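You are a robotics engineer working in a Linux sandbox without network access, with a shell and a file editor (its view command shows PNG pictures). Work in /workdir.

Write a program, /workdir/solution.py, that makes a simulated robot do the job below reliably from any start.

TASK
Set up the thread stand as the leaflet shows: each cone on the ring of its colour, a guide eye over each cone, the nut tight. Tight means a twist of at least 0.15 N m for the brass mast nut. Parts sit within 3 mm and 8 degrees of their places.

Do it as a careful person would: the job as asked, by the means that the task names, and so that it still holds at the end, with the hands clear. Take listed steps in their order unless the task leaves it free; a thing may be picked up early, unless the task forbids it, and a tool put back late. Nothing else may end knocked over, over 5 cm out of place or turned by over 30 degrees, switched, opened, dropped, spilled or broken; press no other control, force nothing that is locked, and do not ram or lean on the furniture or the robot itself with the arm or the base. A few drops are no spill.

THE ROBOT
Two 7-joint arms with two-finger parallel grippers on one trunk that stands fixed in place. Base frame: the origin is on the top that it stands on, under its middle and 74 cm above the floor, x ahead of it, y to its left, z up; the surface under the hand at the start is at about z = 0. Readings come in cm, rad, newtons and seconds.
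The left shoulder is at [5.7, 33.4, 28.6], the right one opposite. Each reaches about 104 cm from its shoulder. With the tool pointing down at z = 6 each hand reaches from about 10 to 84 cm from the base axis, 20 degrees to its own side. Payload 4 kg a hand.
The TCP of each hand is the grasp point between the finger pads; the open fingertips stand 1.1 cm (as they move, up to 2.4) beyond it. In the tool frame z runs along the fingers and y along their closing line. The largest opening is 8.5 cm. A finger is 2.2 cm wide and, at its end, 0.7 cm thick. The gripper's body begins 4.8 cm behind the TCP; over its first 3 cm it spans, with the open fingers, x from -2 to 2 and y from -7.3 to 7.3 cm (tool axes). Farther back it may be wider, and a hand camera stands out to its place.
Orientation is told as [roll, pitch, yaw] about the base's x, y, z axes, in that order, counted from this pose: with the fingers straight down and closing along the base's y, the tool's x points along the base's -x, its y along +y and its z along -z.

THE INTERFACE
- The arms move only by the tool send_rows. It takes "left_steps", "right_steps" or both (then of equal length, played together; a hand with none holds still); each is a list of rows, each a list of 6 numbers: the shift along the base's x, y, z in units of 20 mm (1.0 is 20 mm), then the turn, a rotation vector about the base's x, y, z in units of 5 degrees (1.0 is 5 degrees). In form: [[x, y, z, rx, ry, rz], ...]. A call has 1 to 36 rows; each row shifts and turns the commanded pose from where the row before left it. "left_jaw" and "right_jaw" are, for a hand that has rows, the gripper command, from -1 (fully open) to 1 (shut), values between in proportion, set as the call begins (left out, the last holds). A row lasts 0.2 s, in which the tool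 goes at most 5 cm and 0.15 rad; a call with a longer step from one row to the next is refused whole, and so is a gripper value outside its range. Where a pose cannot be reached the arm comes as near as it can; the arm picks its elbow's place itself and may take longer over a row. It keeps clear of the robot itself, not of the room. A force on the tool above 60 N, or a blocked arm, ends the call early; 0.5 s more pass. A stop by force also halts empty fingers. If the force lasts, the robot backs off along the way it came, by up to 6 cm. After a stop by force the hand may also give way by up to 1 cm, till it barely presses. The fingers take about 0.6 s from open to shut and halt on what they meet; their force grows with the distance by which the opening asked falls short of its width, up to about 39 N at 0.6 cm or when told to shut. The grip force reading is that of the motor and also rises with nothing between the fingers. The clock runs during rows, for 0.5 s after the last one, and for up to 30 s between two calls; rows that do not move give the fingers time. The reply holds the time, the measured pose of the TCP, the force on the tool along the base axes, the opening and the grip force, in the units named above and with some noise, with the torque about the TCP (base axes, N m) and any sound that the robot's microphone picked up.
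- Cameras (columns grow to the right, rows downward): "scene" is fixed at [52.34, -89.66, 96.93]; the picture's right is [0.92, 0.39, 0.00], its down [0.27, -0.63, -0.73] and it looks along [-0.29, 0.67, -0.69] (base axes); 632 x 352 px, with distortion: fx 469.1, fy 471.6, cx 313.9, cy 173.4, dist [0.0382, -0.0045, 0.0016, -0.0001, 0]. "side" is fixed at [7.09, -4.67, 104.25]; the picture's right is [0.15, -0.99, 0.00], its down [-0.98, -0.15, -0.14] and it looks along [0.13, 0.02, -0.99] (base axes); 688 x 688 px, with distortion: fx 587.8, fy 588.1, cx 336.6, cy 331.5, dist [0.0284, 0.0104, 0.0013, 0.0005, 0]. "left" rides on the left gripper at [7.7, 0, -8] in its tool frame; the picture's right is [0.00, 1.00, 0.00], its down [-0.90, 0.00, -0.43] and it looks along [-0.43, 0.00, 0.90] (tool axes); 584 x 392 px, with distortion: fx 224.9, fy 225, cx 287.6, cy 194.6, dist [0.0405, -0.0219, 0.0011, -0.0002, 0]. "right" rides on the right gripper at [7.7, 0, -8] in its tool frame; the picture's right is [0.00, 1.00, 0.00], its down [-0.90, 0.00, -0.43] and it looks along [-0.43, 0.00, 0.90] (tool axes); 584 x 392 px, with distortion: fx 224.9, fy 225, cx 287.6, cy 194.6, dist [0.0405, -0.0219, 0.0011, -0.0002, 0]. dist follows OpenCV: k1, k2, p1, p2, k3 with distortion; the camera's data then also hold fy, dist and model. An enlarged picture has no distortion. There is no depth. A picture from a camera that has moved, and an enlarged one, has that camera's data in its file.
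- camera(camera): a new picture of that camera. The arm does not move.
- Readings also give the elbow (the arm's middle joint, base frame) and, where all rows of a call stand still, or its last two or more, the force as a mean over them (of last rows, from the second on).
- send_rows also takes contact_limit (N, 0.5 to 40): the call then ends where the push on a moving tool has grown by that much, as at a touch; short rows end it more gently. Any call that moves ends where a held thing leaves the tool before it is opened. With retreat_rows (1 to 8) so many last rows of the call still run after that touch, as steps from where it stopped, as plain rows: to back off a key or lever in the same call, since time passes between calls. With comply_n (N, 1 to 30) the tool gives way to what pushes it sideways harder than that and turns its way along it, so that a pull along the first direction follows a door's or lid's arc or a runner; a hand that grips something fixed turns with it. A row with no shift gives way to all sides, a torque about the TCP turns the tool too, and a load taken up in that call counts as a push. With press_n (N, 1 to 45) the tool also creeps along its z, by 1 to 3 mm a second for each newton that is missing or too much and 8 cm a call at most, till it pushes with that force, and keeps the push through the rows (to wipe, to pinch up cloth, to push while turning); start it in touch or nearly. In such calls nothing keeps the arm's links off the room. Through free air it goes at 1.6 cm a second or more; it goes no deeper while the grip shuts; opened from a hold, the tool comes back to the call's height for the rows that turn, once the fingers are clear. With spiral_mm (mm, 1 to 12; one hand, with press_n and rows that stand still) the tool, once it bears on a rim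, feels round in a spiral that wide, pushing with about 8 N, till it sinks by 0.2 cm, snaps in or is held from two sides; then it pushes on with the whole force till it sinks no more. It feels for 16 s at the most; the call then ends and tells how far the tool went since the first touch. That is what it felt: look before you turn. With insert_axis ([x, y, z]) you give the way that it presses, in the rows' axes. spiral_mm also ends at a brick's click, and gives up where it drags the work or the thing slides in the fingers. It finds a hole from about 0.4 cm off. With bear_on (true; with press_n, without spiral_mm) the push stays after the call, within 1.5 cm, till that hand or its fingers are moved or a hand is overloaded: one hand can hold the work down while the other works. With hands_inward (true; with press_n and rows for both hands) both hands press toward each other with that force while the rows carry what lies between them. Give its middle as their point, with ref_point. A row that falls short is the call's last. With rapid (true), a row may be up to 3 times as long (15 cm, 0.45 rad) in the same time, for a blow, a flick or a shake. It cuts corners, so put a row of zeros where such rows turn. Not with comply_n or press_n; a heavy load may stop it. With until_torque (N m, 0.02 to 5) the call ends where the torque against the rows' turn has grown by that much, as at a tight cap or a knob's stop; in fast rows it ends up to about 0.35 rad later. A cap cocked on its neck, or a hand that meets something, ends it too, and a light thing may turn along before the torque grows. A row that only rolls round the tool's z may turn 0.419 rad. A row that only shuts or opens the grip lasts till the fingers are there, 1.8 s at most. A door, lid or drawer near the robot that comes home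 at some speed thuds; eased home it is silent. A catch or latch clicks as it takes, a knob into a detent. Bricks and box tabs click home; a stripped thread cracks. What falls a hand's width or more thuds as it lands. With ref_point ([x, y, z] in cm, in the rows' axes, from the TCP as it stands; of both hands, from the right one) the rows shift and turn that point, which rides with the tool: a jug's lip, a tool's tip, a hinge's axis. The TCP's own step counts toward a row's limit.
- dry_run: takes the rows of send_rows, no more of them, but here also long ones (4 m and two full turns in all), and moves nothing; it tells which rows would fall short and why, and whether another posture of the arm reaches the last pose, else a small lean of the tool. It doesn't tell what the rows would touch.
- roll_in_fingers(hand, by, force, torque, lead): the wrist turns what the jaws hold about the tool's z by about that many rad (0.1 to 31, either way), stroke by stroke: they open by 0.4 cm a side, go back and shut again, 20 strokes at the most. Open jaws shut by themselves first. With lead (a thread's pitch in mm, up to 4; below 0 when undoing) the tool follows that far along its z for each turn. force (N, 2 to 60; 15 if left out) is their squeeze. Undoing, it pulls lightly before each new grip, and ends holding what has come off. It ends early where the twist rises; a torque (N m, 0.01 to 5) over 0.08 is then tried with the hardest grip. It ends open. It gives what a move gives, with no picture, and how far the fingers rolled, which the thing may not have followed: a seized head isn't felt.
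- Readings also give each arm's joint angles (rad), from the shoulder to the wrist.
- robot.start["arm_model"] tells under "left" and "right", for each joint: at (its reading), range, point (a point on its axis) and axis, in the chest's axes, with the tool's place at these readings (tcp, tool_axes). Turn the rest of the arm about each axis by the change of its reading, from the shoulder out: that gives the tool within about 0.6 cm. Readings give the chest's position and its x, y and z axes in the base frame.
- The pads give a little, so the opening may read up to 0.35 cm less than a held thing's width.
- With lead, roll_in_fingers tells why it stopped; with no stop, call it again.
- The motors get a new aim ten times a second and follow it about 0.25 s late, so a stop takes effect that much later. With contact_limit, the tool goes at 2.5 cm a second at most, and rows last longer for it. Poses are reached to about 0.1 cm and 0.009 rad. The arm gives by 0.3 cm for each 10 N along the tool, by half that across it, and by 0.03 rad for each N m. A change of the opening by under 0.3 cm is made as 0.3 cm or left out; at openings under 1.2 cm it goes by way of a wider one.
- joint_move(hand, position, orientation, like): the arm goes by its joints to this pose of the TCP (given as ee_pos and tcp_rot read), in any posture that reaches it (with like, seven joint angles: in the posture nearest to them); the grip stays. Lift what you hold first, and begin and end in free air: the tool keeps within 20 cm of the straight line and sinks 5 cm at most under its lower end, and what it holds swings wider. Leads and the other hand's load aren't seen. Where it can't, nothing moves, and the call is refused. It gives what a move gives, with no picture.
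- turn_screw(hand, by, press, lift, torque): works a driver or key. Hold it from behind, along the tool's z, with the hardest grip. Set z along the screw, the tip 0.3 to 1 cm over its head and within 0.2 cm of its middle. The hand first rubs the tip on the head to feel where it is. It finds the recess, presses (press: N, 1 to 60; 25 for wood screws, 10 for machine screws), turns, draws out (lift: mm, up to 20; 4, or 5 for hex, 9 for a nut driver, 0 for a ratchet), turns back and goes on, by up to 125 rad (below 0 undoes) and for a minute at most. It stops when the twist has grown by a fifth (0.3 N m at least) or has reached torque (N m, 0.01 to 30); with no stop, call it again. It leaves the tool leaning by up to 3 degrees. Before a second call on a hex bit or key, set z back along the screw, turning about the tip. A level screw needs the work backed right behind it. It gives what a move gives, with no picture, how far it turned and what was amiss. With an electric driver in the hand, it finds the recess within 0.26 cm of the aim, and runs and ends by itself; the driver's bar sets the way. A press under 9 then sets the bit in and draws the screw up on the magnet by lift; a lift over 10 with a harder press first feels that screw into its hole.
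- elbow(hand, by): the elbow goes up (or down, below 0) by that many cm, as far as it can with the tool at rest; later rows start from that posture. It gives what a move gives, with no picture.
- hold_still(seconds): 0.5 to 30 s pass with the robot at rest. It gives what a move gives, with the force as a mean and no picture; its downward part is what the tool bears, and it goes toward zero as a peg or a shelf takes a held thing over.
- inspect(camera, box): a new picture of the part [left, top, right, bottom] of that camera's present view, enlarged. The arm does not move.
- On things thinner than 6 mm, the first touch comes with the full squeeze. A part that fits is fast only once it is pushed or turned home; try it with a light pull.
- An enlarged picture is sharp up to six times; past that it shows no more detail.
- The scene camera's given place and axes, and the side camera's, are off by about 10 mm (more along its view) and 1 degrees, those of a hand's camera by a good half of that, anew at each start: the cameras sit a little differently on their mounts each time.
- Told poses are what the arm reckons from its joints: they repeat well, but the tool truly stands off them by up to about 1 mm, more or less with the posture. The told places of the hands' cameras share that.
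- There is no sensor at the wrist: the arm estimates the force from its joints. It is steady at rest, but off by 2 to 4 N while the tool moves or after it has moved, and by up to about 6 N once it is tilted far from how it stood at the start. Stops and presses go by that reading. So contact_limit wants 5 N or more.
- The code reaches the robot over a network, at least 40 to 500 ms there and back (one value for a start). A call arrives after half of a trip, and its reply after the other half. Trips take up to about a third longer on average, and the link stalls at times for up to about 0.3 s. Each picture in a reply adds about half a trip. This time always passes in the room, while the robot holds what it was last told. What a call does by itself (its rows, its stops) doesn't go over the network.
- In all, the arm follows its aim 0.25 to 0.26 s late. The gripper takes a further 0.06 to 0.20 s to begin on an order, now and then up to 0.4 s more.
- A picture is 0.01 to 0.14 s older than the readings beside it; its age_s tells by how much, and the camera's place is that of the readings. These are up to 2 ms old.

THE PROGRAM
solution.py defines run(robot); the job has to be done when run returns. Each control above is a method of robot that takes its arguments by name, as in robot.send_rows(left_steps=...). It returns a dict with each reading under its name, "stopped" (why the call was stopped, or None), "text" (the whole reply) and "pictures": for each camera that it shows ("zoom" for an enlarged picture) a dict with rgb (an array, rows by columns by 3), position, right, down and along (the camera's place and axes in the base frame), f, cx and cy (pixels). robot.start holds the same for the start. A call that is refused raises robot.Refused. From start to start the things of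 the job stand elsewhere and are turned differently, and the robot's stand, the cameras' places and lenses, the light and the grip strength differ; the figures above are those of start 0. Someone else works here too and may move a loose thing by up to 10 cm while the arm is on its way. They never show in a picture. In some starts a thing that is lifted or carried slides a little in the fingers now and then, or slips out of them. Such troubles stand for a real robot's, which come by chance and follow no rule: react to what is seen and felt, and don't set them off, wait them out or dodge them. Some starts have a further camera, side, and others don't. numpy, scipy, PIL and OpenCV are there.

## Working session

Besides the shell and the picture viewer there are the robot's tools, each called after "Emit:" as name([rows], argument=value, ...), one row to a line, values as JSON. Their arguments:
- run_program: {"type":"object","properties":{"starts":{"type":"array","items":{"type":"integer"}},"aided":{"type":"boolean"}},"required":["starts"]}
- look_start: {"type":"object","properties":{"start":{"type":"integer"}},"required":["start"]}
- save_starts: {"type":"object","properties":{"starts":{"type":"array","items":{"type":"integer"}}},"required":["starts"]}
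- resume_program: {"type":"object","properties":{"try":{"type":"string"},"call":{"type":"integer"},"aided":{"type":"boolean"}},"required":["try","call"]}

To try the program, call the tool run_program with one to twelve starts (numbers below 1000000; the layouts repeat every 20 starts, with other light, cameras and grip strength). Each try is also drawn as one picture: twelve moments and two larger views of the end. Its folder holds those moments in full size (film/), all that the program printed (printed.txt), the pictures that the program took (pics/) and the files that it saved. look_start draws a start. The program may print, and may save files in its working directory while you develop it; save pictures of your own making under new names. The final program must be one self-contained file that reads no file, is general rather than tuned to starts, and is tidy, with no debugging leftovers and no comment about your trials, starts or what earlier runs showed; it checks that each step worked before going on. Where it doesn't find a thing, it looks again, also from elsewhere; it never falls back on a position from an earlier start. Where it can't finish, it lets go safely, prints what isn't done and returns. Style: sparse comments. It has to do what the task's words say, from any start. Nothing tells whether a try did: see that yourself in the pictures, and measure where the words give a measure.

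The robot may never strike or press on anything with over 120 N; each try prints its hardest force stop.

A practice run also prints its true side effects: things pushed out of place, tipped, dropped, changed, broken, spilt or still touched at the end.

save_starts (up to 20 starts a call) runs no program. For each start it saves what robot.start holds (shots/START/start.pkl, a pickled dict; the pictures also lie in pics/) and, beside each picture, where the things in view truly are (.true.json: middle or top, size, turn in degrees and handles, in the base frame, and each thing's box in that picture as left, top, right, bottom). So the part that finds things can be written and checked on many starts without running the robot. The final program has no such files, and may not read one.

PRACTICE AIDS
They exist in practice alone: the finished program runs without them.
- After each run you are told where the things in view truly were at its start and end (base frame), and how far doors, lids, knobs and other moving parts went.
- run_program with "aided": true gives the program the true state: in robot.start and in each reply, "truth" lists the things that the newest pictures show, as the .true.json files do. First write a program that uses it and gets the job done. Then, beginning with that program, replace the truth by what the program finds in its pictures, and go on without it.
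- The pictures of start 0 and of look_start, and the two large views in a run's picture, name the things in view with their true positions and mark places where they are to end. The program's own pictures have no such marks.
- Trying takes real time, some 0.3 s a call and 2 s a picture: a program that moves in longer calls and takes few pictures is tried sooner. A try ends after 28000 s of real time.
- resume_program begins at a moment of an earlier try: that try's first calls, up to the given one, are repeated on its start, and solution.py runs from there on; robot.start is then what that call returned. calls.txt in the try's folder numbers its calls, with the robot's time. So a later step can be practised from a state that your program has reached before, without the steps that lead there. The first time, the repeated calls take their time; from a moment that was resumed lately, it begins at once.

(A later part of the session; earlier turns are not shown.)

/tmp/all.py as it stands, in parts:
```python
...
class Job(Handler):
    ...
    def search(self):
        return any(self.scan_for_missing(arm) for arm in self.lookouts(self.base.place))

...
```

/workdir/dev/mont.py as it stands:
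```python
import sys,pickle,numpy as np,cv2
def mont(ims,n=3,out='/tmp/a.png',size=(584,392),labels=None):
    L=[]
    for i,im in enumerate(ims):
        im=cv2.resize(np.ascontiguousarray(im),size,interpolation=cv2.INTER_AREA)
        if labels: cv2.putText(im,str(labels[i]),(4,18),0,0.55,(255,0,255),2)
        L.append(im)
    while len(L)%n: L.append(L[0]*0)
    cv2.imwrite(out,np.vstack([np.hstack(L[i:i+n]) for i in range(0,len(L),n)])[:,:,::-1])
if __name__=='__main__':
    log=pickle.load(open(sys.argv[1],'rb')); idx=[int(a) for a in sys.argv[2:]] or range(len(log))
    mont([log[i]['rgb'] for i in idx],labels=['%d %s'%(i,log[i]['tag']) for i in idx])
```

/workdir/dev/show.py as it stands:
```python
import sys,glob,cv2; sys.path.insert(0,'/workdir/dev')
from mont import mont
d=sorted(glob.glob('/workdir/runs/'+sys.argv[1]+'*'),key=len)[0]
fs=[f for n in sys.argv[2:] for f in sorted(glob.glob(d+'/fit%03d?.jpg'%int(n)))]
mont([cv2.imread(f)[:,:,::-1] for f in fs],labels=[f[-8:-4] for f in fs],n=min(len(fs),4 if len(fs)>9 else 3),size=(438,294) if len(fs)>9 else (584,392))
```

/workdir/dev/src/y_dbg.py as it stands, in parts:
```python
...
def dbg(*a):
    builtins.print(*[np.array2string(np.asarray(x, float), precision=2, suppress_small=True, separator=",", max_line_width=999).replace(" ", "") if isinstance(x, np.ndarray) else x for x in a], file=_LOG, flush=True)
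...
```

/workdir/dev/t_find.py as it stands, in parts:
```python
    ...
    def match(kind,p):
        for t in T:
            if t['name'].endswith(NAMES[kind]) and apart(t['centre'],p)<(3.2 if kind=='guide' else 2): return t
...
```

```bash
cd /workdir; cat dev/build.py; cat dev/log.sh; ls runs | tail -30; df -h /workdir | tail -1; nproc
```

```text
import glob,os,re,sys
final='final' in sys.argv
fs=sorted(glob.glob('/workdir/dev/src/*.py'))
code=''.join(open(f).read() for f in fs if not (final and os.path.basename(f).startswith(('y_','z_'))))
if final:
    code=''.join(l for l in code.splitlines(True) if not re.match(r'\s*(dbg|FEAT|SHOW|PEEK|DROP|STATE|DRY)\(',l)).replace('SPY(robot)','robot').replace('RESTORE(job) or ','').replace('RESTORED() or ','')
if 'resume' in sys.argv:
    import base64
    f=glob.glob('/workdir/runs/%s/state%s.pkl'%tuple(sys.argv[2:4]))[0]
    code=code.replace('_SAVED = None','_SAVED = %r'%base64.b64encode(open(f,'rb').read())).replace('start["pictures"][name]\n        self.mount','start["pictures"].get(name)\n        self.mount')
compile(code,'solution.py','exec')
open('/workdir/solution.py','w').write(code); print(len(code.splitlines()),'lines')
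#!/bin/bash
# log.sh run [pattern]
grep -v "move .*o [0-9.]*  $" /workdir/runs/$1*/dbg.txt | grep -v "force on the tool changed" | cut -c1-${W:-200}
014_start4
014_start5
014_start6
014_start7
014_start9
015_start0
015_start5
015_start7
016_start202
016_start204
016_start205
016_start211
016_start212
016_start214
016_start215
016_start217
016_start218
016_start219
017_start220
017_start221
017_start223
017_start224
017_start225
017_start226
017_start228
017_start229
017_start230
017_start234
017_start236
017_start239
/dev/vda        252G  4.6G   77G   6% /
2
```

```bash
cd /workdir; for f in runs/01[4-7]_*/dbg.txt; do if grep -q DROP $f; then echo "== $f"; grep -B4 "^DROP" $f | grep -v "^--" | grep -E "move|DROP|gripped" | sed -e 's/miss.*sag/sag/' | cut -c1-150; fi; done | head -150
```

```text
== runs/014_start14/dbg.txt
    move left [32.85,-28.3,8.27,1.96,0.14] miss [0.01,-0.03,-0.03] [0.06,3.24,0.71] F [-0.1,-0.5,-0.9] o 4.55  
  gripped 4.55 26.9
    move left [32.86,-28.3,11.78,1.96,0.14] miss [0.09,0.05,0.04] [-0.18,3.14,0.57] F [-0.7,0.8,-2.6] o 4.55  
    move left [32.87,-28.29,21.78,1.96,0.14] miss [-0.02,0.,-1.32] [1.86,2.92,0.59] F [-0.9,-0.2,-1.8] o 3.85 stopped in row 4 (left hand): the held t
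DROP cone [32.85,-28.29,20.46] 
== runs/014_start4/dbg.txt
  gripped 5.19 1.5
    move right [13.52,11.4,5.72,-0.65,-0.] miss [-0.02,0.03,0.03] [0.,0.,0.] F [-1.,0.4,-2.2] o 4.96  
DROP washer [13.5,11.43,5.75] 2.90 times; it has an f, cx and cy of its own
== runs/014_start6/dbg.txt
    move left [38.04,8.3,8.15,1.44,0.] miss [-0.01,0.03,0.04] [-5.22,-1.33,0.11] F [-0.5,0.5,0.9] o 6.48  
    move left [38.04,8.31,8.16,1.44,0.] miss [-0.01,0.01,0.03] [-4.23,-1.46,0.09] F [-0.6,-0.4,0.8] o 4.79  
  gripped 4.79 31.4
    move left [38.04,8.31,11.65,1.44,0.] miss [-0.01,-0.,0.03] [-3.43,-1.57,0.07] F [0.1,0.2,-0.6] o 3.76 stopped in row 4 (left hand): the held thing
DROP cone [38.03,8.31,11.68] right_elbow: [5.2, -32.41, 70.72]
== runs/014_start7/dbg.txt
  gripped 5.05 0.
    move right [25.79,13.66,5.72,-1.83,-0.] miss [-0.03,0.01,0.01] [-2.96,-4.38,-0.45] F [0.4,-1.8,-0.5] o 4.83 stopped in row 4 (right hand): the hel
DROP washer [25.76,13.67,5.73] 3.00 times; it has an f, cx and cy of its own
== runs/014_start9/dbg.txt
    move left [25.6,-4.69,16.44,1.38,0.1] miss [-2.93,13.19,-0.03] [15.43,-2.32,346.45] F [-0.5,-0.1,0.7] o 4.84 stopped in row 30 (left hand): the he
DROP washer [22.67,8.5,16.41] 3.69 times; it has an f, cx and cy of its own
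== runs/015_start0/dbg.txt
  gripped 4.35 32.3
    move right [24.79,34.67,5.87,-1.96,0.14] miss [-0.03,-0.01,0.04] [0.89,-0.37,-1.05] F [-1.6,0.5,1.7] o 4.48 stopped in row 4 (right hand): the hel
DROP washer [24.76,34.66,5.91] 3.54 times; it has an f, cx and cy of its own
== runs/016_start202/dbg.txt
    move right [27.55,0.25,15.77,-2.06,-0.] miss [-1.49,11.03,0.01] [5.55,0.89,178.66] F [-0.4,1.9,1.5] o 4.8 stopped in row 6 (right hand): the held 
DROP washer [26.06,11.28,15.78] 3.16 times; it has an f, cx and cy of its own
    move left [46.74,-3.8,8.15,2.09,0.] miss [-0.07,0.02,-0.] [1.6,3.23,-0.39] F [-0.8,-2.3,-0.6] o 6.44  
    move left [46.73,-3.8,8.15,2.09,-0.] miss [-0.02,-0.01,0.06] [1.21,0.7,-0.32] F [-1.6,-1.5,1.7] o 4.76  
  gripped 4.76 32.2
    move left [46.72,-3.8,11.65,2.09,-0.] miss [0.07,-0.06,-0.04] [-0.76,-0.44,-2.25] F [-1.2,-1.9,-1.4] o 3.84 stopped in row 4 (left hand): the held
DROP cone [46.79,-3.86,11.61] ight_elbow: [4.2, -33.41, 70.59]
== runs/016_start204/dbg.txt
  gripped 5.0 8.2
    move right [13.48,11.33,5.72,-2.09,-0.] miss [0.,-0.04,-0.64] [1.37,0.37,-0.] F [0.1,0.6,-2.5] o 4.91 stopped in row 4 (right hand): the held thin
DROP washer [13.48,11.29,5.08] 3.36 times; it has an f, cx and cy of its own
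== runs/016_start205/dbg.txt
    move left [31.51,6.36,15.73,2.9,0.01] miss [3.91,9.37,0.03] [4.82,-2.54,315.89] F [1.5,1.,-1.] o 4.84 stopped in row 5 (left hand): the held thing
DROP washer [35.42,15.73,15.76] 3.31 times; it has an f, cx and cy of its own
    move left [29.33,42.31,15.85,2.75,-0.14] miss [0.05,-0.02,0.03] [1.28,-2.06,-3.27] F [2.3,-0.2,-2.4] o 4.84  
    move left [29.15,15.44,15.86,1.72,-0.14] miss [1.08,25.1,0.05] [2.13,1.53,955.84] F [1.9,-0.2,-0.7] o 4.84 stopped in row 1 (left hand): the held 
DROP washer [30.23,40.54,15.91] 3.48 times; it has an f, cx and cy of its own
    move left [49.53,16.39,8.14,-2.75,0.] miss [-0.02,-0.02,-0.02] [1.85,0.77,5.31] F [1.2,1.2,0.] o 4.8  
  gripped 4.8 26.9
    move left [49.52,16.38,11.65,-2.75,-0.] miss [-0.02,-0.,-0.01] [3.69,1.54,6.25] F [1.2,1.3,-2.2] o 4.8  
    move left [49.52,16.38,21.65,-2.75,-0.] miss [0.04,0.03,0.11] [0.77,-1.85,-2.] F [1.,1.4,-2.] o 3.83 stopped in row 5 (left hand): the held thing 
DROP cone [49.56,16.41,21.76] of: [3.665, -3.316]
== runs/016_start211/dbg.txt
  gripped 4.99 3.3
    move right [14.3,23.08,5.85,3.01,-0.14] miss [0.06,-0.03,0.01] [-2.26,-2.05,1.54] F [0.,-1.3,0.2] o 4.88 stopped in row 4 (right hand): the held t
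DROP washer [14.36,23.05,5.86] 3.39 times; it has an f, cx and cy of its own
== runs/016_start214/dbg.txt
    move left [40.77,-2.4,8.14,2.49,-0.] miss [0.02,0.,0.01] [-0.62,2.49,1.93] F [2.3,0.3,2.4] o 4.75  
  gripped 4.75 27.7
    move left [40.77,-2.4,11.65,2.49,-0.] miss [-0.03,-0.06,-0.] [-3.62,1.86,1.54] F [0.7,0.2,-0.5] o 4.75  
    move left [40.77,-2.41,21.65,2.49,-0.] miss [0.02,-0.01,-9.46] [-1.94,0.76,3.23] F [3.,0.9,-0.3] o 3.83 stopped in row 1 (left hand): the held thi
DROP cone [40.79,-2.42,12.19] 7]
  gripped 2.75 32.1
    move right [12.33,-45.45,6.84,2.64,-0.52] miss [-0.,0.03,-0.01] [2.18,0.37,1.07] F [2.2,0.1,0.] o 2.75  
    move right [12.33,-45.44,16.84,2.64,-0.52] miss [0.04,-0.03,0.03] [2.05,0.13,0.85] F [1.1,-1.8,-1.] o 2.75  
    move right [28.73,14.34,16.87,-1.55,-0.53] miss [6.71,-53.06,-0.02] [0.73,-2.72,-1232.62] F [0.3,-1.6,-0.2] o 1.6 stopped in row 16 (right hand): 
DROP guide [35.44,-38.72,16.85]  -27.6, 64.59]
== runs/016_start218/dbg.txt
  gripped 4.46 38.9
    move left [46.58,-7.41,11.65,2.36,0.] miss [0.01,-0.04,-0.09] [5.46,2.64,1.15] F [-1.,-0.7,-1.1] o 4.46  
    move left [46.58,-7.42,21.65,2.36,-0.] miss [0.01,0.01,-0.02] [4.65,1.83,0.92] F [-1.,-0.3,-1.7] o 4.46  
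    move left [27.87,9.66,21.67,2.36,0.] miss [15.71,-14.5,3.92] [1.42,-1.41,1.69] F [-0.4,-0.3,0.8] o 3.82 stopped in row 4 (left hand): the held thi
DROP cone [43.58,-4.84,25.59] 3.89, -33.28, 70.61]
== runs/016_start219/dbg.txt
    move left [1.26,-16.43,15.72,0.65,-0.01] miss [0.07,0.08,0.06] [-0.48,0.64,-1.99] F [-1.,1.9,-0.4] o 4.79  
    move left [34.75,-22.92,15.81,-0.68,-0.01] miss [-33.45,6.5,16.02] [-0.96,-0.88,-306.14] F [-0.5,1.,1.3] o 4.65 stopped in row 18 (left hand): the
DROP washer [1.3,-16.42,31.83] 3.21 times; it has an f, cx and cy of its own
    move right [26.21,-43.8,16.81,-3.86,-0.26] miss [-0.02,0.03,0.08] [1.32,1.5,-2.52] F [0.6,1.3,2.1] o 2.62  
    move right [26.25,-43.72,16.83,2.43,-0.27] miss [0.07,-0.03,0.03] [-2.95,-0.44,-5.56] F [0.7,1.7,2.5] o 2.62  
    move right [26.25,-43.72,4.8,2.43,-0.27] miss [0.02,0.01,6.44] [-2.29,0.31,-5.56] F [0.4,1.1,4.1] o 1.61 stopped in row 3 (right hand): the held t
DROP guide [26.27,-43.71,11.24] ht_elbow: [27.3, -28.8, 64.59]
    move right [26.23,-43.47,3.35,-2.63,-0.38] miss [0.,0.07,-0.01] [1.75,4.45,-4.77] F [0.2,-0.3,4.3] o 4.23  
    move right [26.23,-43.45,3.35,-2.63,-0.38] miss [0.,0.05,0.] [0.92,2.15,-3.06] F [0.3,-0.3,4.6] o 2.42  
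  gripped 2.42 34.2
    move right [26.23,-43.44,6.85,-2.63,-0.38] miss [0.02,0.03,0.02] [-0.22,-3.4,1.05] F [-1.2,0.3,1.1] o 1.61 stopped in row 4 (right hand): the held
DROP guide [26.25,-43.41,6.87] ht_elbow: [24.91, -59.3, 55.5]
== runs/017_start223/dbg.txt
    move right [29.64,6.29,15.84,-0.38,-0.] sag 1 o 4.8 stopped in row 1 (right hand): the held thing left the tool; the commanded pose is now the mea
    move right [28.21,25.5,15.84,-0.52,-0.] sag 1 o 4.8  
DROP washer [28.19,25.46,15.78] 3.58 times; it has an f, cx and cy of its own
== runs/017_start229/dbg.txt
    move right [34.05,13.08,15.72,-0.65,-0.] sag 0 o 4.91 stopped in row 3 (right hand): the held thing left the tool; the commanded pose is now the m
DROP washer [34.13,13.14,7.96] 3.56 times; it has an f, cx and cy of its own
== runs/017_start236/dbg.txt
  gripped 5.0 6.2
    move right [6.29,21.21,5.93,0.78,-0.26] sag 1 o 4.92 stopped in row 4 (right hand): the held thing left the tool; the commanded pose is now the me
DROP washer [6.3,21.15,4.51] 3.27 times; it has an f, cx and cy of its own
    move left [19.17,-17.51,17.02,1.96,0.] sag 4 o 2.56 stopped in row 1 (left hand): the held thing left the tool; the commanded pose is now the meas
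DROP holder [19.16,-17.44,17.04] 
```

```bash
cd /workdir; grep -n -B14 -A30 "^DROP" runs/017_start223/dbg.txt | sed -e 's/miss.*sag/sag/' | cut -c1-190; echo; grep -n -B10 -A12 "^DROP holder" runs/017_start236/dbg.txt | sed -e 's/miss.*sag/sag/' | cut -c1-190
```

```text
56-  gripped 5.0 3.6
57-    move right [28.18,25.51,5.72,-0.39,0.] sag 1 o 5.0  
58-  hold washer [-0.03,0.02,-0.] [-0.23,1.15,-0.] sq 4.99 match 0.96 #32 c102 true-err [0.08, -0.01, -0.08]
59-    move right [28.19,25.5,15.72,-0.39,0.] sag 1 o 5.0  
60-  hold washer [0.01,0.,-0.] [-0.71,0.98,-0.] sq 4.99 match 0.95 #33 c104 true-err [0.03, -0.01, 0.04]
61-    move right [29.65,6.29,15.84,-0.38,-0.] sag 1 o 4.52  
62-  fit base  [24.21,6.21,-0.05] yaw 0.017 match 0.99 #34 c107 true-err [0.01, -0.09, -0.05] -0.0
63-  hold washer [0.21,-0.09,-0.] [-1.33,0.89,-0.] sq 4.88 match 0.18 #35 c108 true-err [0.14, -0.22, 12.05]
64-  hold washer [0.47,-0.08,-0.69] [0.64,77.85,-0.03] sq 5.50 match 0.26 #36 c108 true-err [0.42, -0.32, 11.35]
65-TROUBLE the washer does not sit right in the fingers
66-    move right [29.64,6.29,15.84,-0.38,-0.] sag 1 o 4.8 stopped in row 1 (right hand): the held thing left the tool; the commanded pose is now the measured one 
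67-    move right [28.21,25.5,15.84,-0.52,-0.] sag 1 o 4.8  
68-  hold washer [0.07,-0.01,0.] [-1.09,-0.33,0.] sq 5.32 match 0.11 #37 c112 true-err [10.71, -2.89, 13.44]
69-  hold washer [0.21,-0.22,0.46] [1.13,66.51,-0.04] sq 5.01 match 0.17 #38 c112 true-err [10.74, -3.17, 13.9]
70:DROP washer [28.19,25.46,15.78] 3.58 times; it has an f, cx and cy of its own
71-  picture #39
72-  picture #40
73-TROUBLE the washer slipped out of the fingers
74-STEP washer 109.3 c114 real 144
75-    move right [23.6,-57.95,42.,-2.7,0.] sag 2 o 4.8  
76-    move left [27.89,26.09,28.,1.96,0.] sag 0 o 8.52  
77-pick washer [28.94,39.36,0.] left [-8.,202.5] cost 2.9
78-    move left [28.79,39.3,15.85,3.53,-0.14] sag 0 o 7.04  
79-  fit washer  [28.88,39.37,0.] yaw 0.000 match 1.00 #41 c127 true-err [-0.02, -0.03, 0.0]
80-    move left [28.73,39.31,15.85,-2.75,-0.14] sag 0 o 7.04  
81-    move left [28.73,39.31,4.47,-2.75,-0.14] sag 0 o 7.04  
82-TRUTH new place felt washer [36.8,37.1,0.4] tilt 0 yaw 17.0 c130
83-  fit washer  [29.43,38.82,0.] yaw 0.000 match 0.00 #42 c130 true-err [-7.37, 1.72, 0.0]
84-TROUBLE the washer is not where it was
85-    move left [28.73,39.29,15.85,-2.75,-0.14] sag 0 o 7.04  
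86-STEP washer 136.2 c131 real 164
87-    move left [28.23,39.1,28.,3.54,0.] sag 0 o 7.04  
88-  fit washer  [36.82,37.14,0.] yaw 0.000 match 1.00 #43 c140 true-err [0.02, 0.04, 0.0]
89-  fit washer  [7.71,38.59,0.] yaw 0.000 match 0.10 #44 c141 true-err [-9.79, 10.29, 0.0]
90-pick washer [36.82,37.14,0.] left [0.,262.5] cost 2.1
91-    move left [36.82,37.14,15.72,4.58,0.] sag 0 o 7.04  
92-  fit washer  [36.87,37.15,0.] yaw 0.000 match 1.00 #45 c144 true-err [0.07, 0.05, 0.0]
93-    move left [36.87,37.15,15.72,-1.7,0.] sag 0 o 7.04  
94-    move left [36.87,37.15,4.34,-1.7,0.] sag 0 o 7.04  
95-  fit washer  [36.86,37.16,0.] yaw 0.000 match 1.00 #46 c147 true-err [0.06, 0.06, 0.0]
96-    move left [36.86,37.16,2.22,-1.7,0.] sag 0 o 7.04  
97-    move left [36.87,37.15,2.21,-1.7,0.] sag 0 o 5.0  
98-  gripped 5.0 3.2
99-    move left [36.87,37.15,5.72,-1.7,0.] sag 0 o 5.0  
100-  hold washer [0.01,0.04,-0.01] [1.46,3.17,0.] sq 4.99 match 0.91 #47 c151 true-err [0.0, 0.02, 0.04]

200-  fit holder  [19.19,-17.49,0.] yaw 0.000 match 0.82 #79 c226 true-err [-0.01, 0.01, 0.0]
201-    move left [19.19,-17.49,3.53,1.96,0.] sag 4 o 5.16  
202-    move left [19.18,-17.5,3.52,1.96,0.] sag 4 o 3.52  
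203-  gripped 3.52 21.
204-    move left [19.18,-17.5,7.03,1.96,0.] sag 4 o 3.52  
205-    move left [19.19,-17.49,17.03,1.96,0.] sag 4 o 3.52  
206-  hold holder [0.08,-0.14,-0.01] [-8.34,11.43,0.] sq 3.55 match 0.10 #80 c231 true-err [0.06, 0.22, 8.48]
207-  hold holder [-0.77,0.04,-0.78] [4.27,-269.03,0.65] sq 3.55 match 0.19 #81 c231 true-err [0.42, -1.06, 7.65]
208-TROUBLE the holder does not sit right in the fingers
209-    move left [19.17,-17.51,17.02,1.96,0.] sag 4 o 2.56 stopped in row 1 (left hand): the held thing left the tool; the commanded pose is now the measured one 
210:DROP holder [19.16,-17.44,17.04] 
211-right_elbow: [4.59, -33.0, 70.6]
212-left joints allow a turn about the tool's z of: [4.014, -3.491]
213-chest position: [0.01, -0.0, 28.59]
214-chest axes: [[1.0, 0.0, 0.0], [0.0, 1.0, 0.0], [0.0, 0.0, 1.0]]
215-stopped in row 1 (left hand): the held thing left the tool; the commanded pose is now the measured one
216-TRUTH new place cone holder [1.7,-15.9,1.8] tilt 97 yaw 90.0 c234
217-  picture #82
218-TRUTH new place cone holder [1.7,-12.7,1.8] tilt 97 yaw 102.0 c235
219-  picture #83
220-TROUBLE the holder slipped out of the fingers
221-STEP holder 300.1 c235 real 310
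222-    move left [34.38,51.36,42.,3.83,0.] sag 0 o 2.56  
```

```bash
cd /workdir; grep -n -B14 -A16 "TROUBLE the guide was not seen" runs/017_start225/dbg.txt | sed -e 's/miss.*sag/sag/' | cut -c1-190; for f in runs/01[67]_*/dbg.txt; do grep -h TROUBLE $f; done | sort | uniq -c | sort -rn
```

```text
451-STEP square up 925.8 c488 real 1439
452-    move right [22.41,15.59,27.51,-3.93,0.] sag 6 o 3.84  
453-  fit guide  [27.83,10.17,17.41] yaw -0.861 match 0.64 #156 c491 true-err [-0.37, -1.33, 0.01] -0.3
454-  guide is off by -5.2 deg
455-pick guide [27.83,10.17,17.41] right [0.,168.16] cost 0.0
456-    move right [27.83,10.17,25.52,-3.35,0.] sag 5 o 4.24  
457-    move right [27.83,10.17,20.52,2.93,0.] sag 5 o 4.24  
458-    move right [27.83,10.18,20.51,2.94,-0.] sag 5 o 2.72  
459-    move right [27.83,10.17,20.52,3.01,0.] sag 5 o 2.72  
460-    move right [27.83,10.18,20.51,3.01,0.] sag 5 o 4.24  
461-    move right [27.83,10.19,25.52,3.01,0.] sag 4 o 4.24  
462-STEP square up 940.0 c498 real 1460
463-    move right [20.13,10.17,27.51,-3.14,0.] sag 4 o 4.24  
464-  fit guide  [27.79,10.18,17.41] yaw -0.789 match 0.60 #157 c501 true-err [-0.31, -1.32, 0.01] -0.2
465:TROUBLE the guide was not seen on the mast
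466-STEP square up 941.9 c501 real 1462
467-    move right [20.13,10.17,27.51,-3.14,0.] sag 4 o 4.24  
468-  fit guide  [27.78,10.17,17.41] yaw -0.789 match 0.66 #158 c504 true-err [-0.32, -1.33, 0.01] -0.2
469-  guide is off by -1.1 deg
470-    move right [26.36,-24.04,42.,-2.56,0.] sag 2 o 4.24  
471-END [] 950.6 
      9 TROUBLE the washer slipped out of the fingers
      9 TROUBLE the guide is not where it was
      8 TROUBLE no holder was found
      4 TROUBLE there is no place to put the guide down
      4 TROUBLE the washer is not where it was
      4 TROUBLE the cone slipped out of the fingers
      3 TROUBLE the guide slipped out of the fingers
      3 TROUBLE no washer was found
      2 TROUBLE the washer does not go on
      2 TROUBLE the cone is not where it was
      1 TROUBLE the washer does not sit right in the fingers
      1 TROUBLE the mast does not sit right in the fingers
      1 TROUBLE the left arm does not get the washer to its seat
      1 TROUBLE the holder slipped out of the fingers
      1 TROUBLE the holder does not sit right in the fingers
      1 TROUBLE the guide was not seen on the mast
      1 TROUBLE the fingers got no hold of the guide
      1 TROUBLE the cone does not sit right in the fingers
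      1 TROUBLE no arm gets to the cone
```

```bash
cd /workdir; python3 - <<'E'
import json,glob,collections
c=collections.Counter()
for n in range(20):
    names={}
    for f in glob.glob(f'shots/{n}/**/*.true.json',recursive=True):
        d=json.load(open(f))
        ts=d if isinstance(d,list) else d.get('things',d)
        for t in ts:
            names[(t['name'],tuple(t['centre']))]=t
    for (k,_),t in names.items(): c[(k,tuple(round(v) for v in t['size']))]+=1
for k,v in sorted(c.items()): print(k,v)
E
for f in runs/01[67]_*/dbg.txt; do echo -n "$(basename $(dirname $f)) "; awk '/^STEP washer/{exit} /fit cone green/{g=1} END{printf "green %d ", g}' $f; grep -A3 "STEP square" $f | grep "fit guide" | awk '{printf "%s ", $7}'; echo; done
```

```text
('blue thread cone', (6, 6, 10)) 20
('brass mast nut', (3, 3, 1)) 20
('cone holder', (4, 4, 3)) 60
('felt washer', (5, 5, 1)) 60
('green thread cone', (6, 6, 10)) 20
('hip section', (9, 6, 2)) 1
('leaflet', (42, 19, 26)) 19
('mast block', (6, 6, 4)) 19
('red thread cone', (6, 6, 10)) 20
('rib section', (7, 6, 2)) 1
('stand mast', (1, 1, 19)) 20
('thread guide', (11, 10, 2)) 20
('thread stand base', (19, 19, 5)) 20
('yellow thread cone', (6, 6, 10)) 20
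016_start202 green 1 0.99 0.98 
016_start204 green 1 1.00 1.00 
016_start205 green 1 1.00 0.98 
016_start211 green 1 1.00 1.00 1.00 
016_start212 green 1 0.98 0.96 
016_start214 green 1 1.00 1.00 
016_start215 green 1 0.89 1.00 
016_start217 green 1 1.00 0.91 
016_start218 green 1 0.97 0.99 
016_start219 green 0 
017_start220 green 1 1.00 1.00 
017_start221 green 1 1.00 0.97 
017_start223 green 1 
017_start224 green 1 0.97 1.00 
017_start225 green 1 0.64 0.60 0.66 
017_start226 green 1 
017_start228 green 1 1.00 0.99 
017_start229 green 1 1.00 1.00 
017_start230 green 1 0.95 0.90 
017_start234 green 1 1.00 0.93 
017_start236 green 1 
017_start239 green 0 0.92 0.89 
```

```bash
cd /workdir; for f in runs/01[4-7]_*/dbg.txt; do grep -E "TRUTH new place|^pick|^DROP|^STEP" $f | awk -v f=$(basename $(dirname $f)) '/^pick/{p=$0} /^DROP/{d=NR} /^TRUTH/{ if (NR-d>3 || !d) print f, $0, "|| last", p}' | cut -c1-190; done | head -70
```

```text
014_start13 TRUTH new place felt washer [15.1,4.1,5.1] tilt 23 yaw 151.0 c138 || last pick washer [16.09,34.13,0.] right [-30.,157.5] cost 10.1
014_start14 TRUTH new place felt washer [29.5,-6.7,4.1] tilt 11 yaw 152.0 c98 || last pick washer [33.07,4.38,0.] left [0.,90.] cost 1.2
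014_start14 TRUTH new place felt washer [4.1,15.,0.4] tilt 0 yaw -109.0 c142 || last pick washer [5.46,9.92,0.] right [0.,210.] cost 4.3
014_start14 TRUTH new place thread guide [29.6,14.7,0.8] tilt 0 yaw -29.0 c412 || last pick guide [11.87,-45.12,0.] right [-30.,128.65] cost 9.1
014_start4 TRUTH new place red thread cone [41.5,-16.6,5.] tilt 0 yaw 123.0 c239 || last pick cone [46.02,-22.87,0.] right [0.,240.] cost 2.0
014_start6 TRUTH new place mast block [43.8,39.,1.8] tilt 0 yaw -79.0 c9 || last 
014_start6 TRUTH new place brass mast nut [28.9,20.7,0.7] tilt 0 yaw -86.0 c395 || last pick nut [29.26,21.,0.] left [0.,180.] cost 3.1
014_start9 TRUTH new place felt washer [62.2,27.4,0.4] tilt 0 yaw 17.0 c115 || last pick washer [54.26,25.74,0.] left [0.,67.5] cost 2.8
014_start9 TRUTH new place felt washer [24.7,9.8,0.4] tilt 0 yaw -110.0 c139 || last pick washer [62.2,27.46,0.] left [0.,255.] cost 2.9
015_start0 TRUTH new place felt washer [9.7,9.7,0.4] tilt 0 yaw 75.0 c236 || last pick washer [9.76,9.7,0.] right [0.,270.] cost 1.1
015_start0 TRUTH new place felt washer [12.,4.4,0.4] tilt 0 yaw 82.0 c538 || last pick washer [9.34,9.96,0.] right [0.,240.] cost 1.2
015_start5 TRUTH new place felt washer [35.5,29.3,0.4] tilt 0 yaw -110.0 c521 || last pick washer [35.65,29.4,0.] left [0.,202.5] cost 0.6
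016_start202 TRUTH new place felt washer [24.1,17.,0.4] tilt 0 yaw 2.0 c124 || last pick washer [21.32,23.55,0.] right [0.,262.5] cost 2.3
016_start204 TRUTH new place thread guide [38.3,20.8,0.8] tilt 0 yaw -87.0 c345 || last pick guide [36.98,20.61,0.] right [0.,258.19] cost 1.7
016_start205 TRUTH new place felt washer [36.5,21.4,0.4] tilt 0 yaw -116.0 c124 || last pick washer [36.14,29.03,0.] left [0.,210.] cost 1.3
016_start205 TRUTH new place stand mast [51.5,27.8,9.3] tilt 0 yaw -85.0 c430 || last pick mast [35.66,-3.26,0.8] left [0.,124.72] cost 0.2
016_start215 TRUTH new place felt washer [25.4,33.3,0.4] tilt 0 yaw 81.0 c118 || last pick washer [24.95,27.37,0.] right [0.,300.] cost 1.1
016_start218 TRUTH new place red thread cone [11.6,-19.8,5.] tilt 0 yaw 127.0 c274 || last pick cone [11.48,-19.83,0.] left [0.,195.] cost 2.2
016_start218 TRUTH new place yellow thread cone [42.5,21.8,5.] tilt 0 yaw -17.0 c300 || last pick cone [45.49,17.43,0.] left [0.,150.] cost 1.1
017_start220 TRUTH new place felt washer [23.8,-4.5,4.8] tilt 11 yaw -18.0 c149 || last pick washer [0.66,21.97,0.] right [-15.,22.5] cost 5.8
017_start224 TRUTH new place thread guide [40.4,-22.6,0.8] tilt 0 yaw -87.0 c338 || last pick guide [39.05,-22.67,0.] left [0.,70.8] cost 1.8
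017_start225 TRUTH new place felt washer [22.6,8.7,5.] tilt 12 yaw -6.0 c194 || last pick washer [12.97,20.45,0.] right [0.,172.5] cost 5.0
017_start225 TRUTH new place blue thread cone [41.2,20.3,5.] tilt 0 yaw -15.0 c285 || last pick cone [49.68,16.4,0.] left [0.,202.5] cost 0.3
017_start226 TRUTH new place mast block [43.8,39.,1.8] tilt 0 yaw -79.0 c9 || last 
017_start226 TRUTH new place thread guide [23.1,24.7,0.8] tilt 0 yaw -53.0 c346 || last pick guide [29.32,20.98,0.] left [0.,163.32] cost 6.9
017_start228 TRUTH new place felt washer [24.7,24.4,0.4] tilt 0 yaw -144.0 c81 || last pick washer [29.,19.82,0.] left [0.,60.] cost 1.7
017_start229 TRUTH new place felt washer [34.,13.1,0.9] tilt 0 yaw 58.0 c81 || last pick washer [34.12,13.18,0.] right [0.,322.5] cost 1.2
017_start234 TRUTH new place thread guide [32.1,5.8,0.8] tilt 0 yaw -149.0 c340 || last pick guide [31.51,6.94,0.] right [0.,218.59] cost 1.8
017_start236 TRUTH new place felt washer [23.5,5.5,4.8] tilt 15 yaw 57.0 c186 || last pick washer [16.1,32.49,0.] left [-30.,165.] cost 10.1
017_start236 TRUTH new place cone holder [6.2,-4.1,1.8] tilt 97 yaw 50.0 c241 || last pick holder [19.29,-17.43,0.] left [0.,112.5] cost 1.8
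017_start239 TRUTH new place green thread cone [60.1,-20.5,5.] tilt 0 yaw 135.0 c12 || last 
017_start239 TRUTH new place felt washer [1.1,-22.3,0.4] tilt 0 yaw -111.0 c123 || last pick washer [1.28,-16.41,0.] left [0.,37.5] cost 2.3
017_start239 TRUTH new place thread guide [15.6,-7.5,0.8] tilt 0 yaw 63.0 c364 || last pick guide [16.75,-8.08,0.] right [0.,273.54] cost 2.0
017_start239 TRUTH new place brass mast nut [48.6,-31.9,0.7] tilt 0 yaw -179.0 c408 || last pick nut [48.57,-31.91,0.] right [0.,202.5] cost 0.8
```

```bash
cd /workdir; for r in 014_start14:4.1,15 014_start4:41.5,-16.6 014_start9:62.2,27.4 016_start202:24.1,17 016_start205:36.5,21.4 016_start215:25.4,33.3 016_start218:42.5,21.8 017_start225:41.2,20.3 017_start226:23.1,24.7 017_start228:24.7,24.4 017_start239:1.1,-22.3; do d=${r%%:*}; p=${r##*:}; echo "== $d"; grep -B5 -m1 "TRUTH new place.*\[$p" runs/$d/dbg.txt | sed -e 's/miss.* o / o /' | cut -c1-110; done
```

```text
== 014_start14
    move right [5.46,9.92,28.86,-2.62,0.]  o 7.03  
    move right [5.46,9.92,15.72,-2.62,0.]  o 7.0  
  fit washer  [5.4,9.87,0.] yaw 0.000 match 1.00 #45 c139 true-err [0.0, -0.13, 0.0]
    move right [5.4,9.87,15.72,-2.62,0.]  o 7.0  
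    move right [5.4,9.87,4.34,-2.62,0.]  o 7.0  
TRUTH new place felt washer [4.1,15.,0.4] tilt 0 yaw -109.0 c142
== 014_start4
pick cone [46.02,-22.87,0.] right [0.,240.] cost 2.0
    move right [46.02,-22.87,21.65,-2.09,0.]  o 6.35  
  fit cone red [45.97,-22.91,0.] yaw 0.000 match 1.00 #79 c236 true-err [0.07, -0.01, 0.0]
    move right [45.97,-22.91,21.65,-2.09,0.]  o 6.35  
    move right [45.97,-22.91,13.65,-2.09,0.]  o 6.35  
TRUTH new place red thread cone [41.5,-16.6,5.] tilt 0 yaw 123.0 c239
== 014_start9
pick washer [54.26,25.74,0.] left [0.,67.5] cost 2.8
    move left [54.26,25.74,15.72,1.18,0.]  o 7.04  
  fit washer  [54.25,25.64,0.] yaw 0.000 match 0.96 #40 c112 true-err [-0.05, 0.04, 0.0]
    move left [54.25,25.64,15.72,1.18,0.]  o 7.04  
    move left [54.25,25.64,4.34,1.18,0.]  o 7.04  
TRUTH new place felt washer [62.2,27.4,0.4] tilt 0 yaw 17.0 c115
== 016_start202
  gripped 4.88 2.3
    move right [21.16,23.43,5.72,-1.7,-0.]  o 4.88  
  hold washer [-0.01,-0.03,-0.] [0.6,1.57,0.] sq 5.04 match 0.92 #42 c120 true-err [-0.04, -0.07, 0.08]
    move right [21.16,23.43,15.72,-1.7,-0.]  o 4.88  
    move right [27.55,0.25,15.77,-2.06,-0.]  o 4.8 stopped in row 6 (right hand): the held thing left the tool
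TRUTH new place felt washer [24.1,17.,0.4] tilt 0 yaw 2.0 c124
== 016_start205
  gripped 4.97 2.9
    move left [36.06,29.01,5.72,-2.62,0.]  o 4.91  
  hold washer [-0.02,0.07,-0.] [-1.86,0.09,-0.] sq 5.06 match 0.94 #25 c120 true-err [0.01, -0.01, 0.03]
    move left [36.06,29.01,15.72,-2.62,0.]  o 4.91  
    move left [31.51,6.36,15.73,2.9,0.01]  o 4.84 stopped in row 5 (left hand): the held thing left the tool; 
TRUTH new place felt washer [36.5,21.4,0.4] tilt 0 yaw -116.0 c124
== 016_start215
pick washer [24.95,27.37,0.] right [0.,300.] cost 1.1
    move right [24.95,27.37,15.72,-1.05,0.]  o 7.0  
  fit washer  [24.89,27.3,0.] yaw 0.000 match 1.00 #26 c115 true-err [0.09, -0.1, 0.0]
    move right [24.89,27.3,15.72,-1.05,0.]  o 7.03  
    move right [24.89,27.3,4.34,-1.05,0.]  o 7.0  
TRUTH new place felt washer [25.4,33.3,0.4] tilt 0 yaw 81.0 c118
== 016_start218
pick cone [45.49,17.43,0.] left [0.,150.] cost 1.1
    move left [45.49,17.43,21.67,2.62,0.]  o 6.41  
  fit cone yellow [45.32,17.39,0.] yaw 0.000 match 0.99 #95 c297 true-err [0.02, -0.01, 0.0]
    move left [45.32,17.39,21.65,2.62,0.]  o 6.41  
    move left [45.32,17.39,13.65,2.62,0.]  o 6.41  
TRUTH new place yellow thread cone [42.5,21.8,5.] tilt 0 yaw -17.0 c300
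== 017_start225
pick cone [49.68,16.4,0.] left [0.,202.5] cost 0.3
    move left [49.68,16.4,21.65,3.53,0.]  o 6.43  
  fit cone blue [49.54,16.47,0.] yaw 0.000 match 0.97 #84 c282 true-err [0.04, 0.07, 0.0]
    move left [49.54,16.47,21.65,-2.75,0.]  o 6.43  
    move left [49.54,16.47,13.65,-2.75,0.]  o 6.43  
TRUTH new place blue thread cone [41.2,20.3,5.] tilt 0 yaw -15.0 c285
== 017_start226
TROUBLE the fingers got no hold of the guide
    move left [29.31,20.98,16.61,2.85,0.]  o 4.2  
STEP guide 425.2 c343 real 466
pick guide [29.32,20.98,0.] left [0.,163.32] cost 6.9
    move left [29.32,20.98,16.61,2.85,0.]  o 4.2  
TRUTH new place thread guide [23.1,24.7,0.8] tilt 0 yaw -53.0 c346
== 017_start228
pick washer [29.,19.82,0.] left [0.,60.] cost 1.7
    move left [29.,19.82,15.72,1.05,0.]  o 7.04  
  fit washer  [28.83,20.08,0.] yaw 0.000 match 0.99 #23 c78 true-err [-0.07, 0.08, 0.0]
    move left [28.83,20.08,15.72,1.05,0.]  o 7.04  
    move left [28.83,20.08,4.34,1.05,0.]  o 7.04  
TRUTH new place felt washer [24.7,24.4,0.4] tilt 0 yaw -144.0 c81
== 017_start239
    move left [1.28,-16.41,22.23,0.65,0.]  o 7.03  
    move left [1.28,-16.41,15.72,0.65,0.]  o 7.03  
  fit washer  [1.15,-16.38,0.] yaw 0.000 match 0.99 #40 c120 true-err [-0.15, 0.02, 0.0]
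    move left [1.15,-16.38,15.72,0.65,0.]  o 7.03  
    move left [1.15,-16.38,4.34,0.65,0.]  o 7.03  
TRUTH new place felt washer [1.1,-22.3,0.4] tilt 0 yaw -111.0 c123
```

```bash
cd /workdir; python3 - <<'E'
import glob,re,collections,numpy as np
st=collections.defaultdict(list)
for f in sorted(glob.glob('runs/01[67]_*/dbg.txt')):
    step=None;z=None;held=False;k=0
    for l in open(f):
        if l.startswith('STEP'): step=l.split()[1:3]; step=step[1] if step[1]=='cone' else step[0]; held=False;k=0
        if 'gripped' in l: held=True
        m=re.match(r'\s+move \w+ \[([^\]]*)\]',l)
        if m: z=float(m.group(1).split(',')[2])
        if held and l.startswith('  fit base'):
            mt=float(re.search(r'match ([\d.]+)',l).group(1)); e=re.search(r'true-err \[([^\]]*)\]',l)
            e=[float(v) for v in e.group(1).split(',')] if e else [np.nan]*3
            st[(step,min(k,2))].append((z,mt,*e)); k+=1
for k,v in sorted(st.items()):
    v=np.array(v); print(k,len(v),'z %.1f'%np.median(v[:,0]),'match q',np.round(np.quantile(v[:,1],[0,.05,.25,.5]),2),'n<0.55',(v[:,1]<0.55).sum(),'err max',np.round(np.nanmax(np.abs(v[v[:,1]>.55,2:]),0),2))
E
python3 dev/show.py 017_start225 156 157 158
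```

```text
('cone', 0) 61 z 21.7 match q [0.85 0.97 0.98 0.99] n<0.55 0 err max [0.19 0.15 0.08]
('cone', 1) 60 z 14.7 match q [0.76 0.95 0.97 0.98] n<0.55 0 err max [0.17 0.16 0.09]
('holder', 0) 62 z 17.1 match q [0.81 0.92 0.96 0.98] n<0.55 0 err max [0.17 0.16 0.12]
('holder', 1) 62 z 10.0 match q [0.8  0.84 0.91 0.96] n<0.55 0 err max [0.17 0.16 0.13]
('holder', 2) 1 z 10.0 match q [1. 1. 1. 1.] n<0.55 0 err max [0.   0.05 0.  ]
('mast', 0) 21 z 29.6 match q [0.98 0.98 0.99 1.  ] n<0.55 0 err max [0.13 0.16 0.07]
('mast', 1) 20 z 21.0 match q [0.96 0.99 0.99 1.  ] n<0.55 0 err max [0.13 0.14 0.07]
('washer', 0) 66 z 15.8 match q [0.73 0.93 0.96 0.98] n<0.55 0 err max [0.18 0.17 0.09]
('washer', 1) 65 z 8.7 match q [0.78 0.85 0.9  0.94] n<0.55 0 err max [0.17 0.18 0.09]
('washer', 2) 10 z 8.8 match q [0.66 0.71 0.78 0.88] n<0.55 0 err max [0.09 0.14 0.1 ]
```

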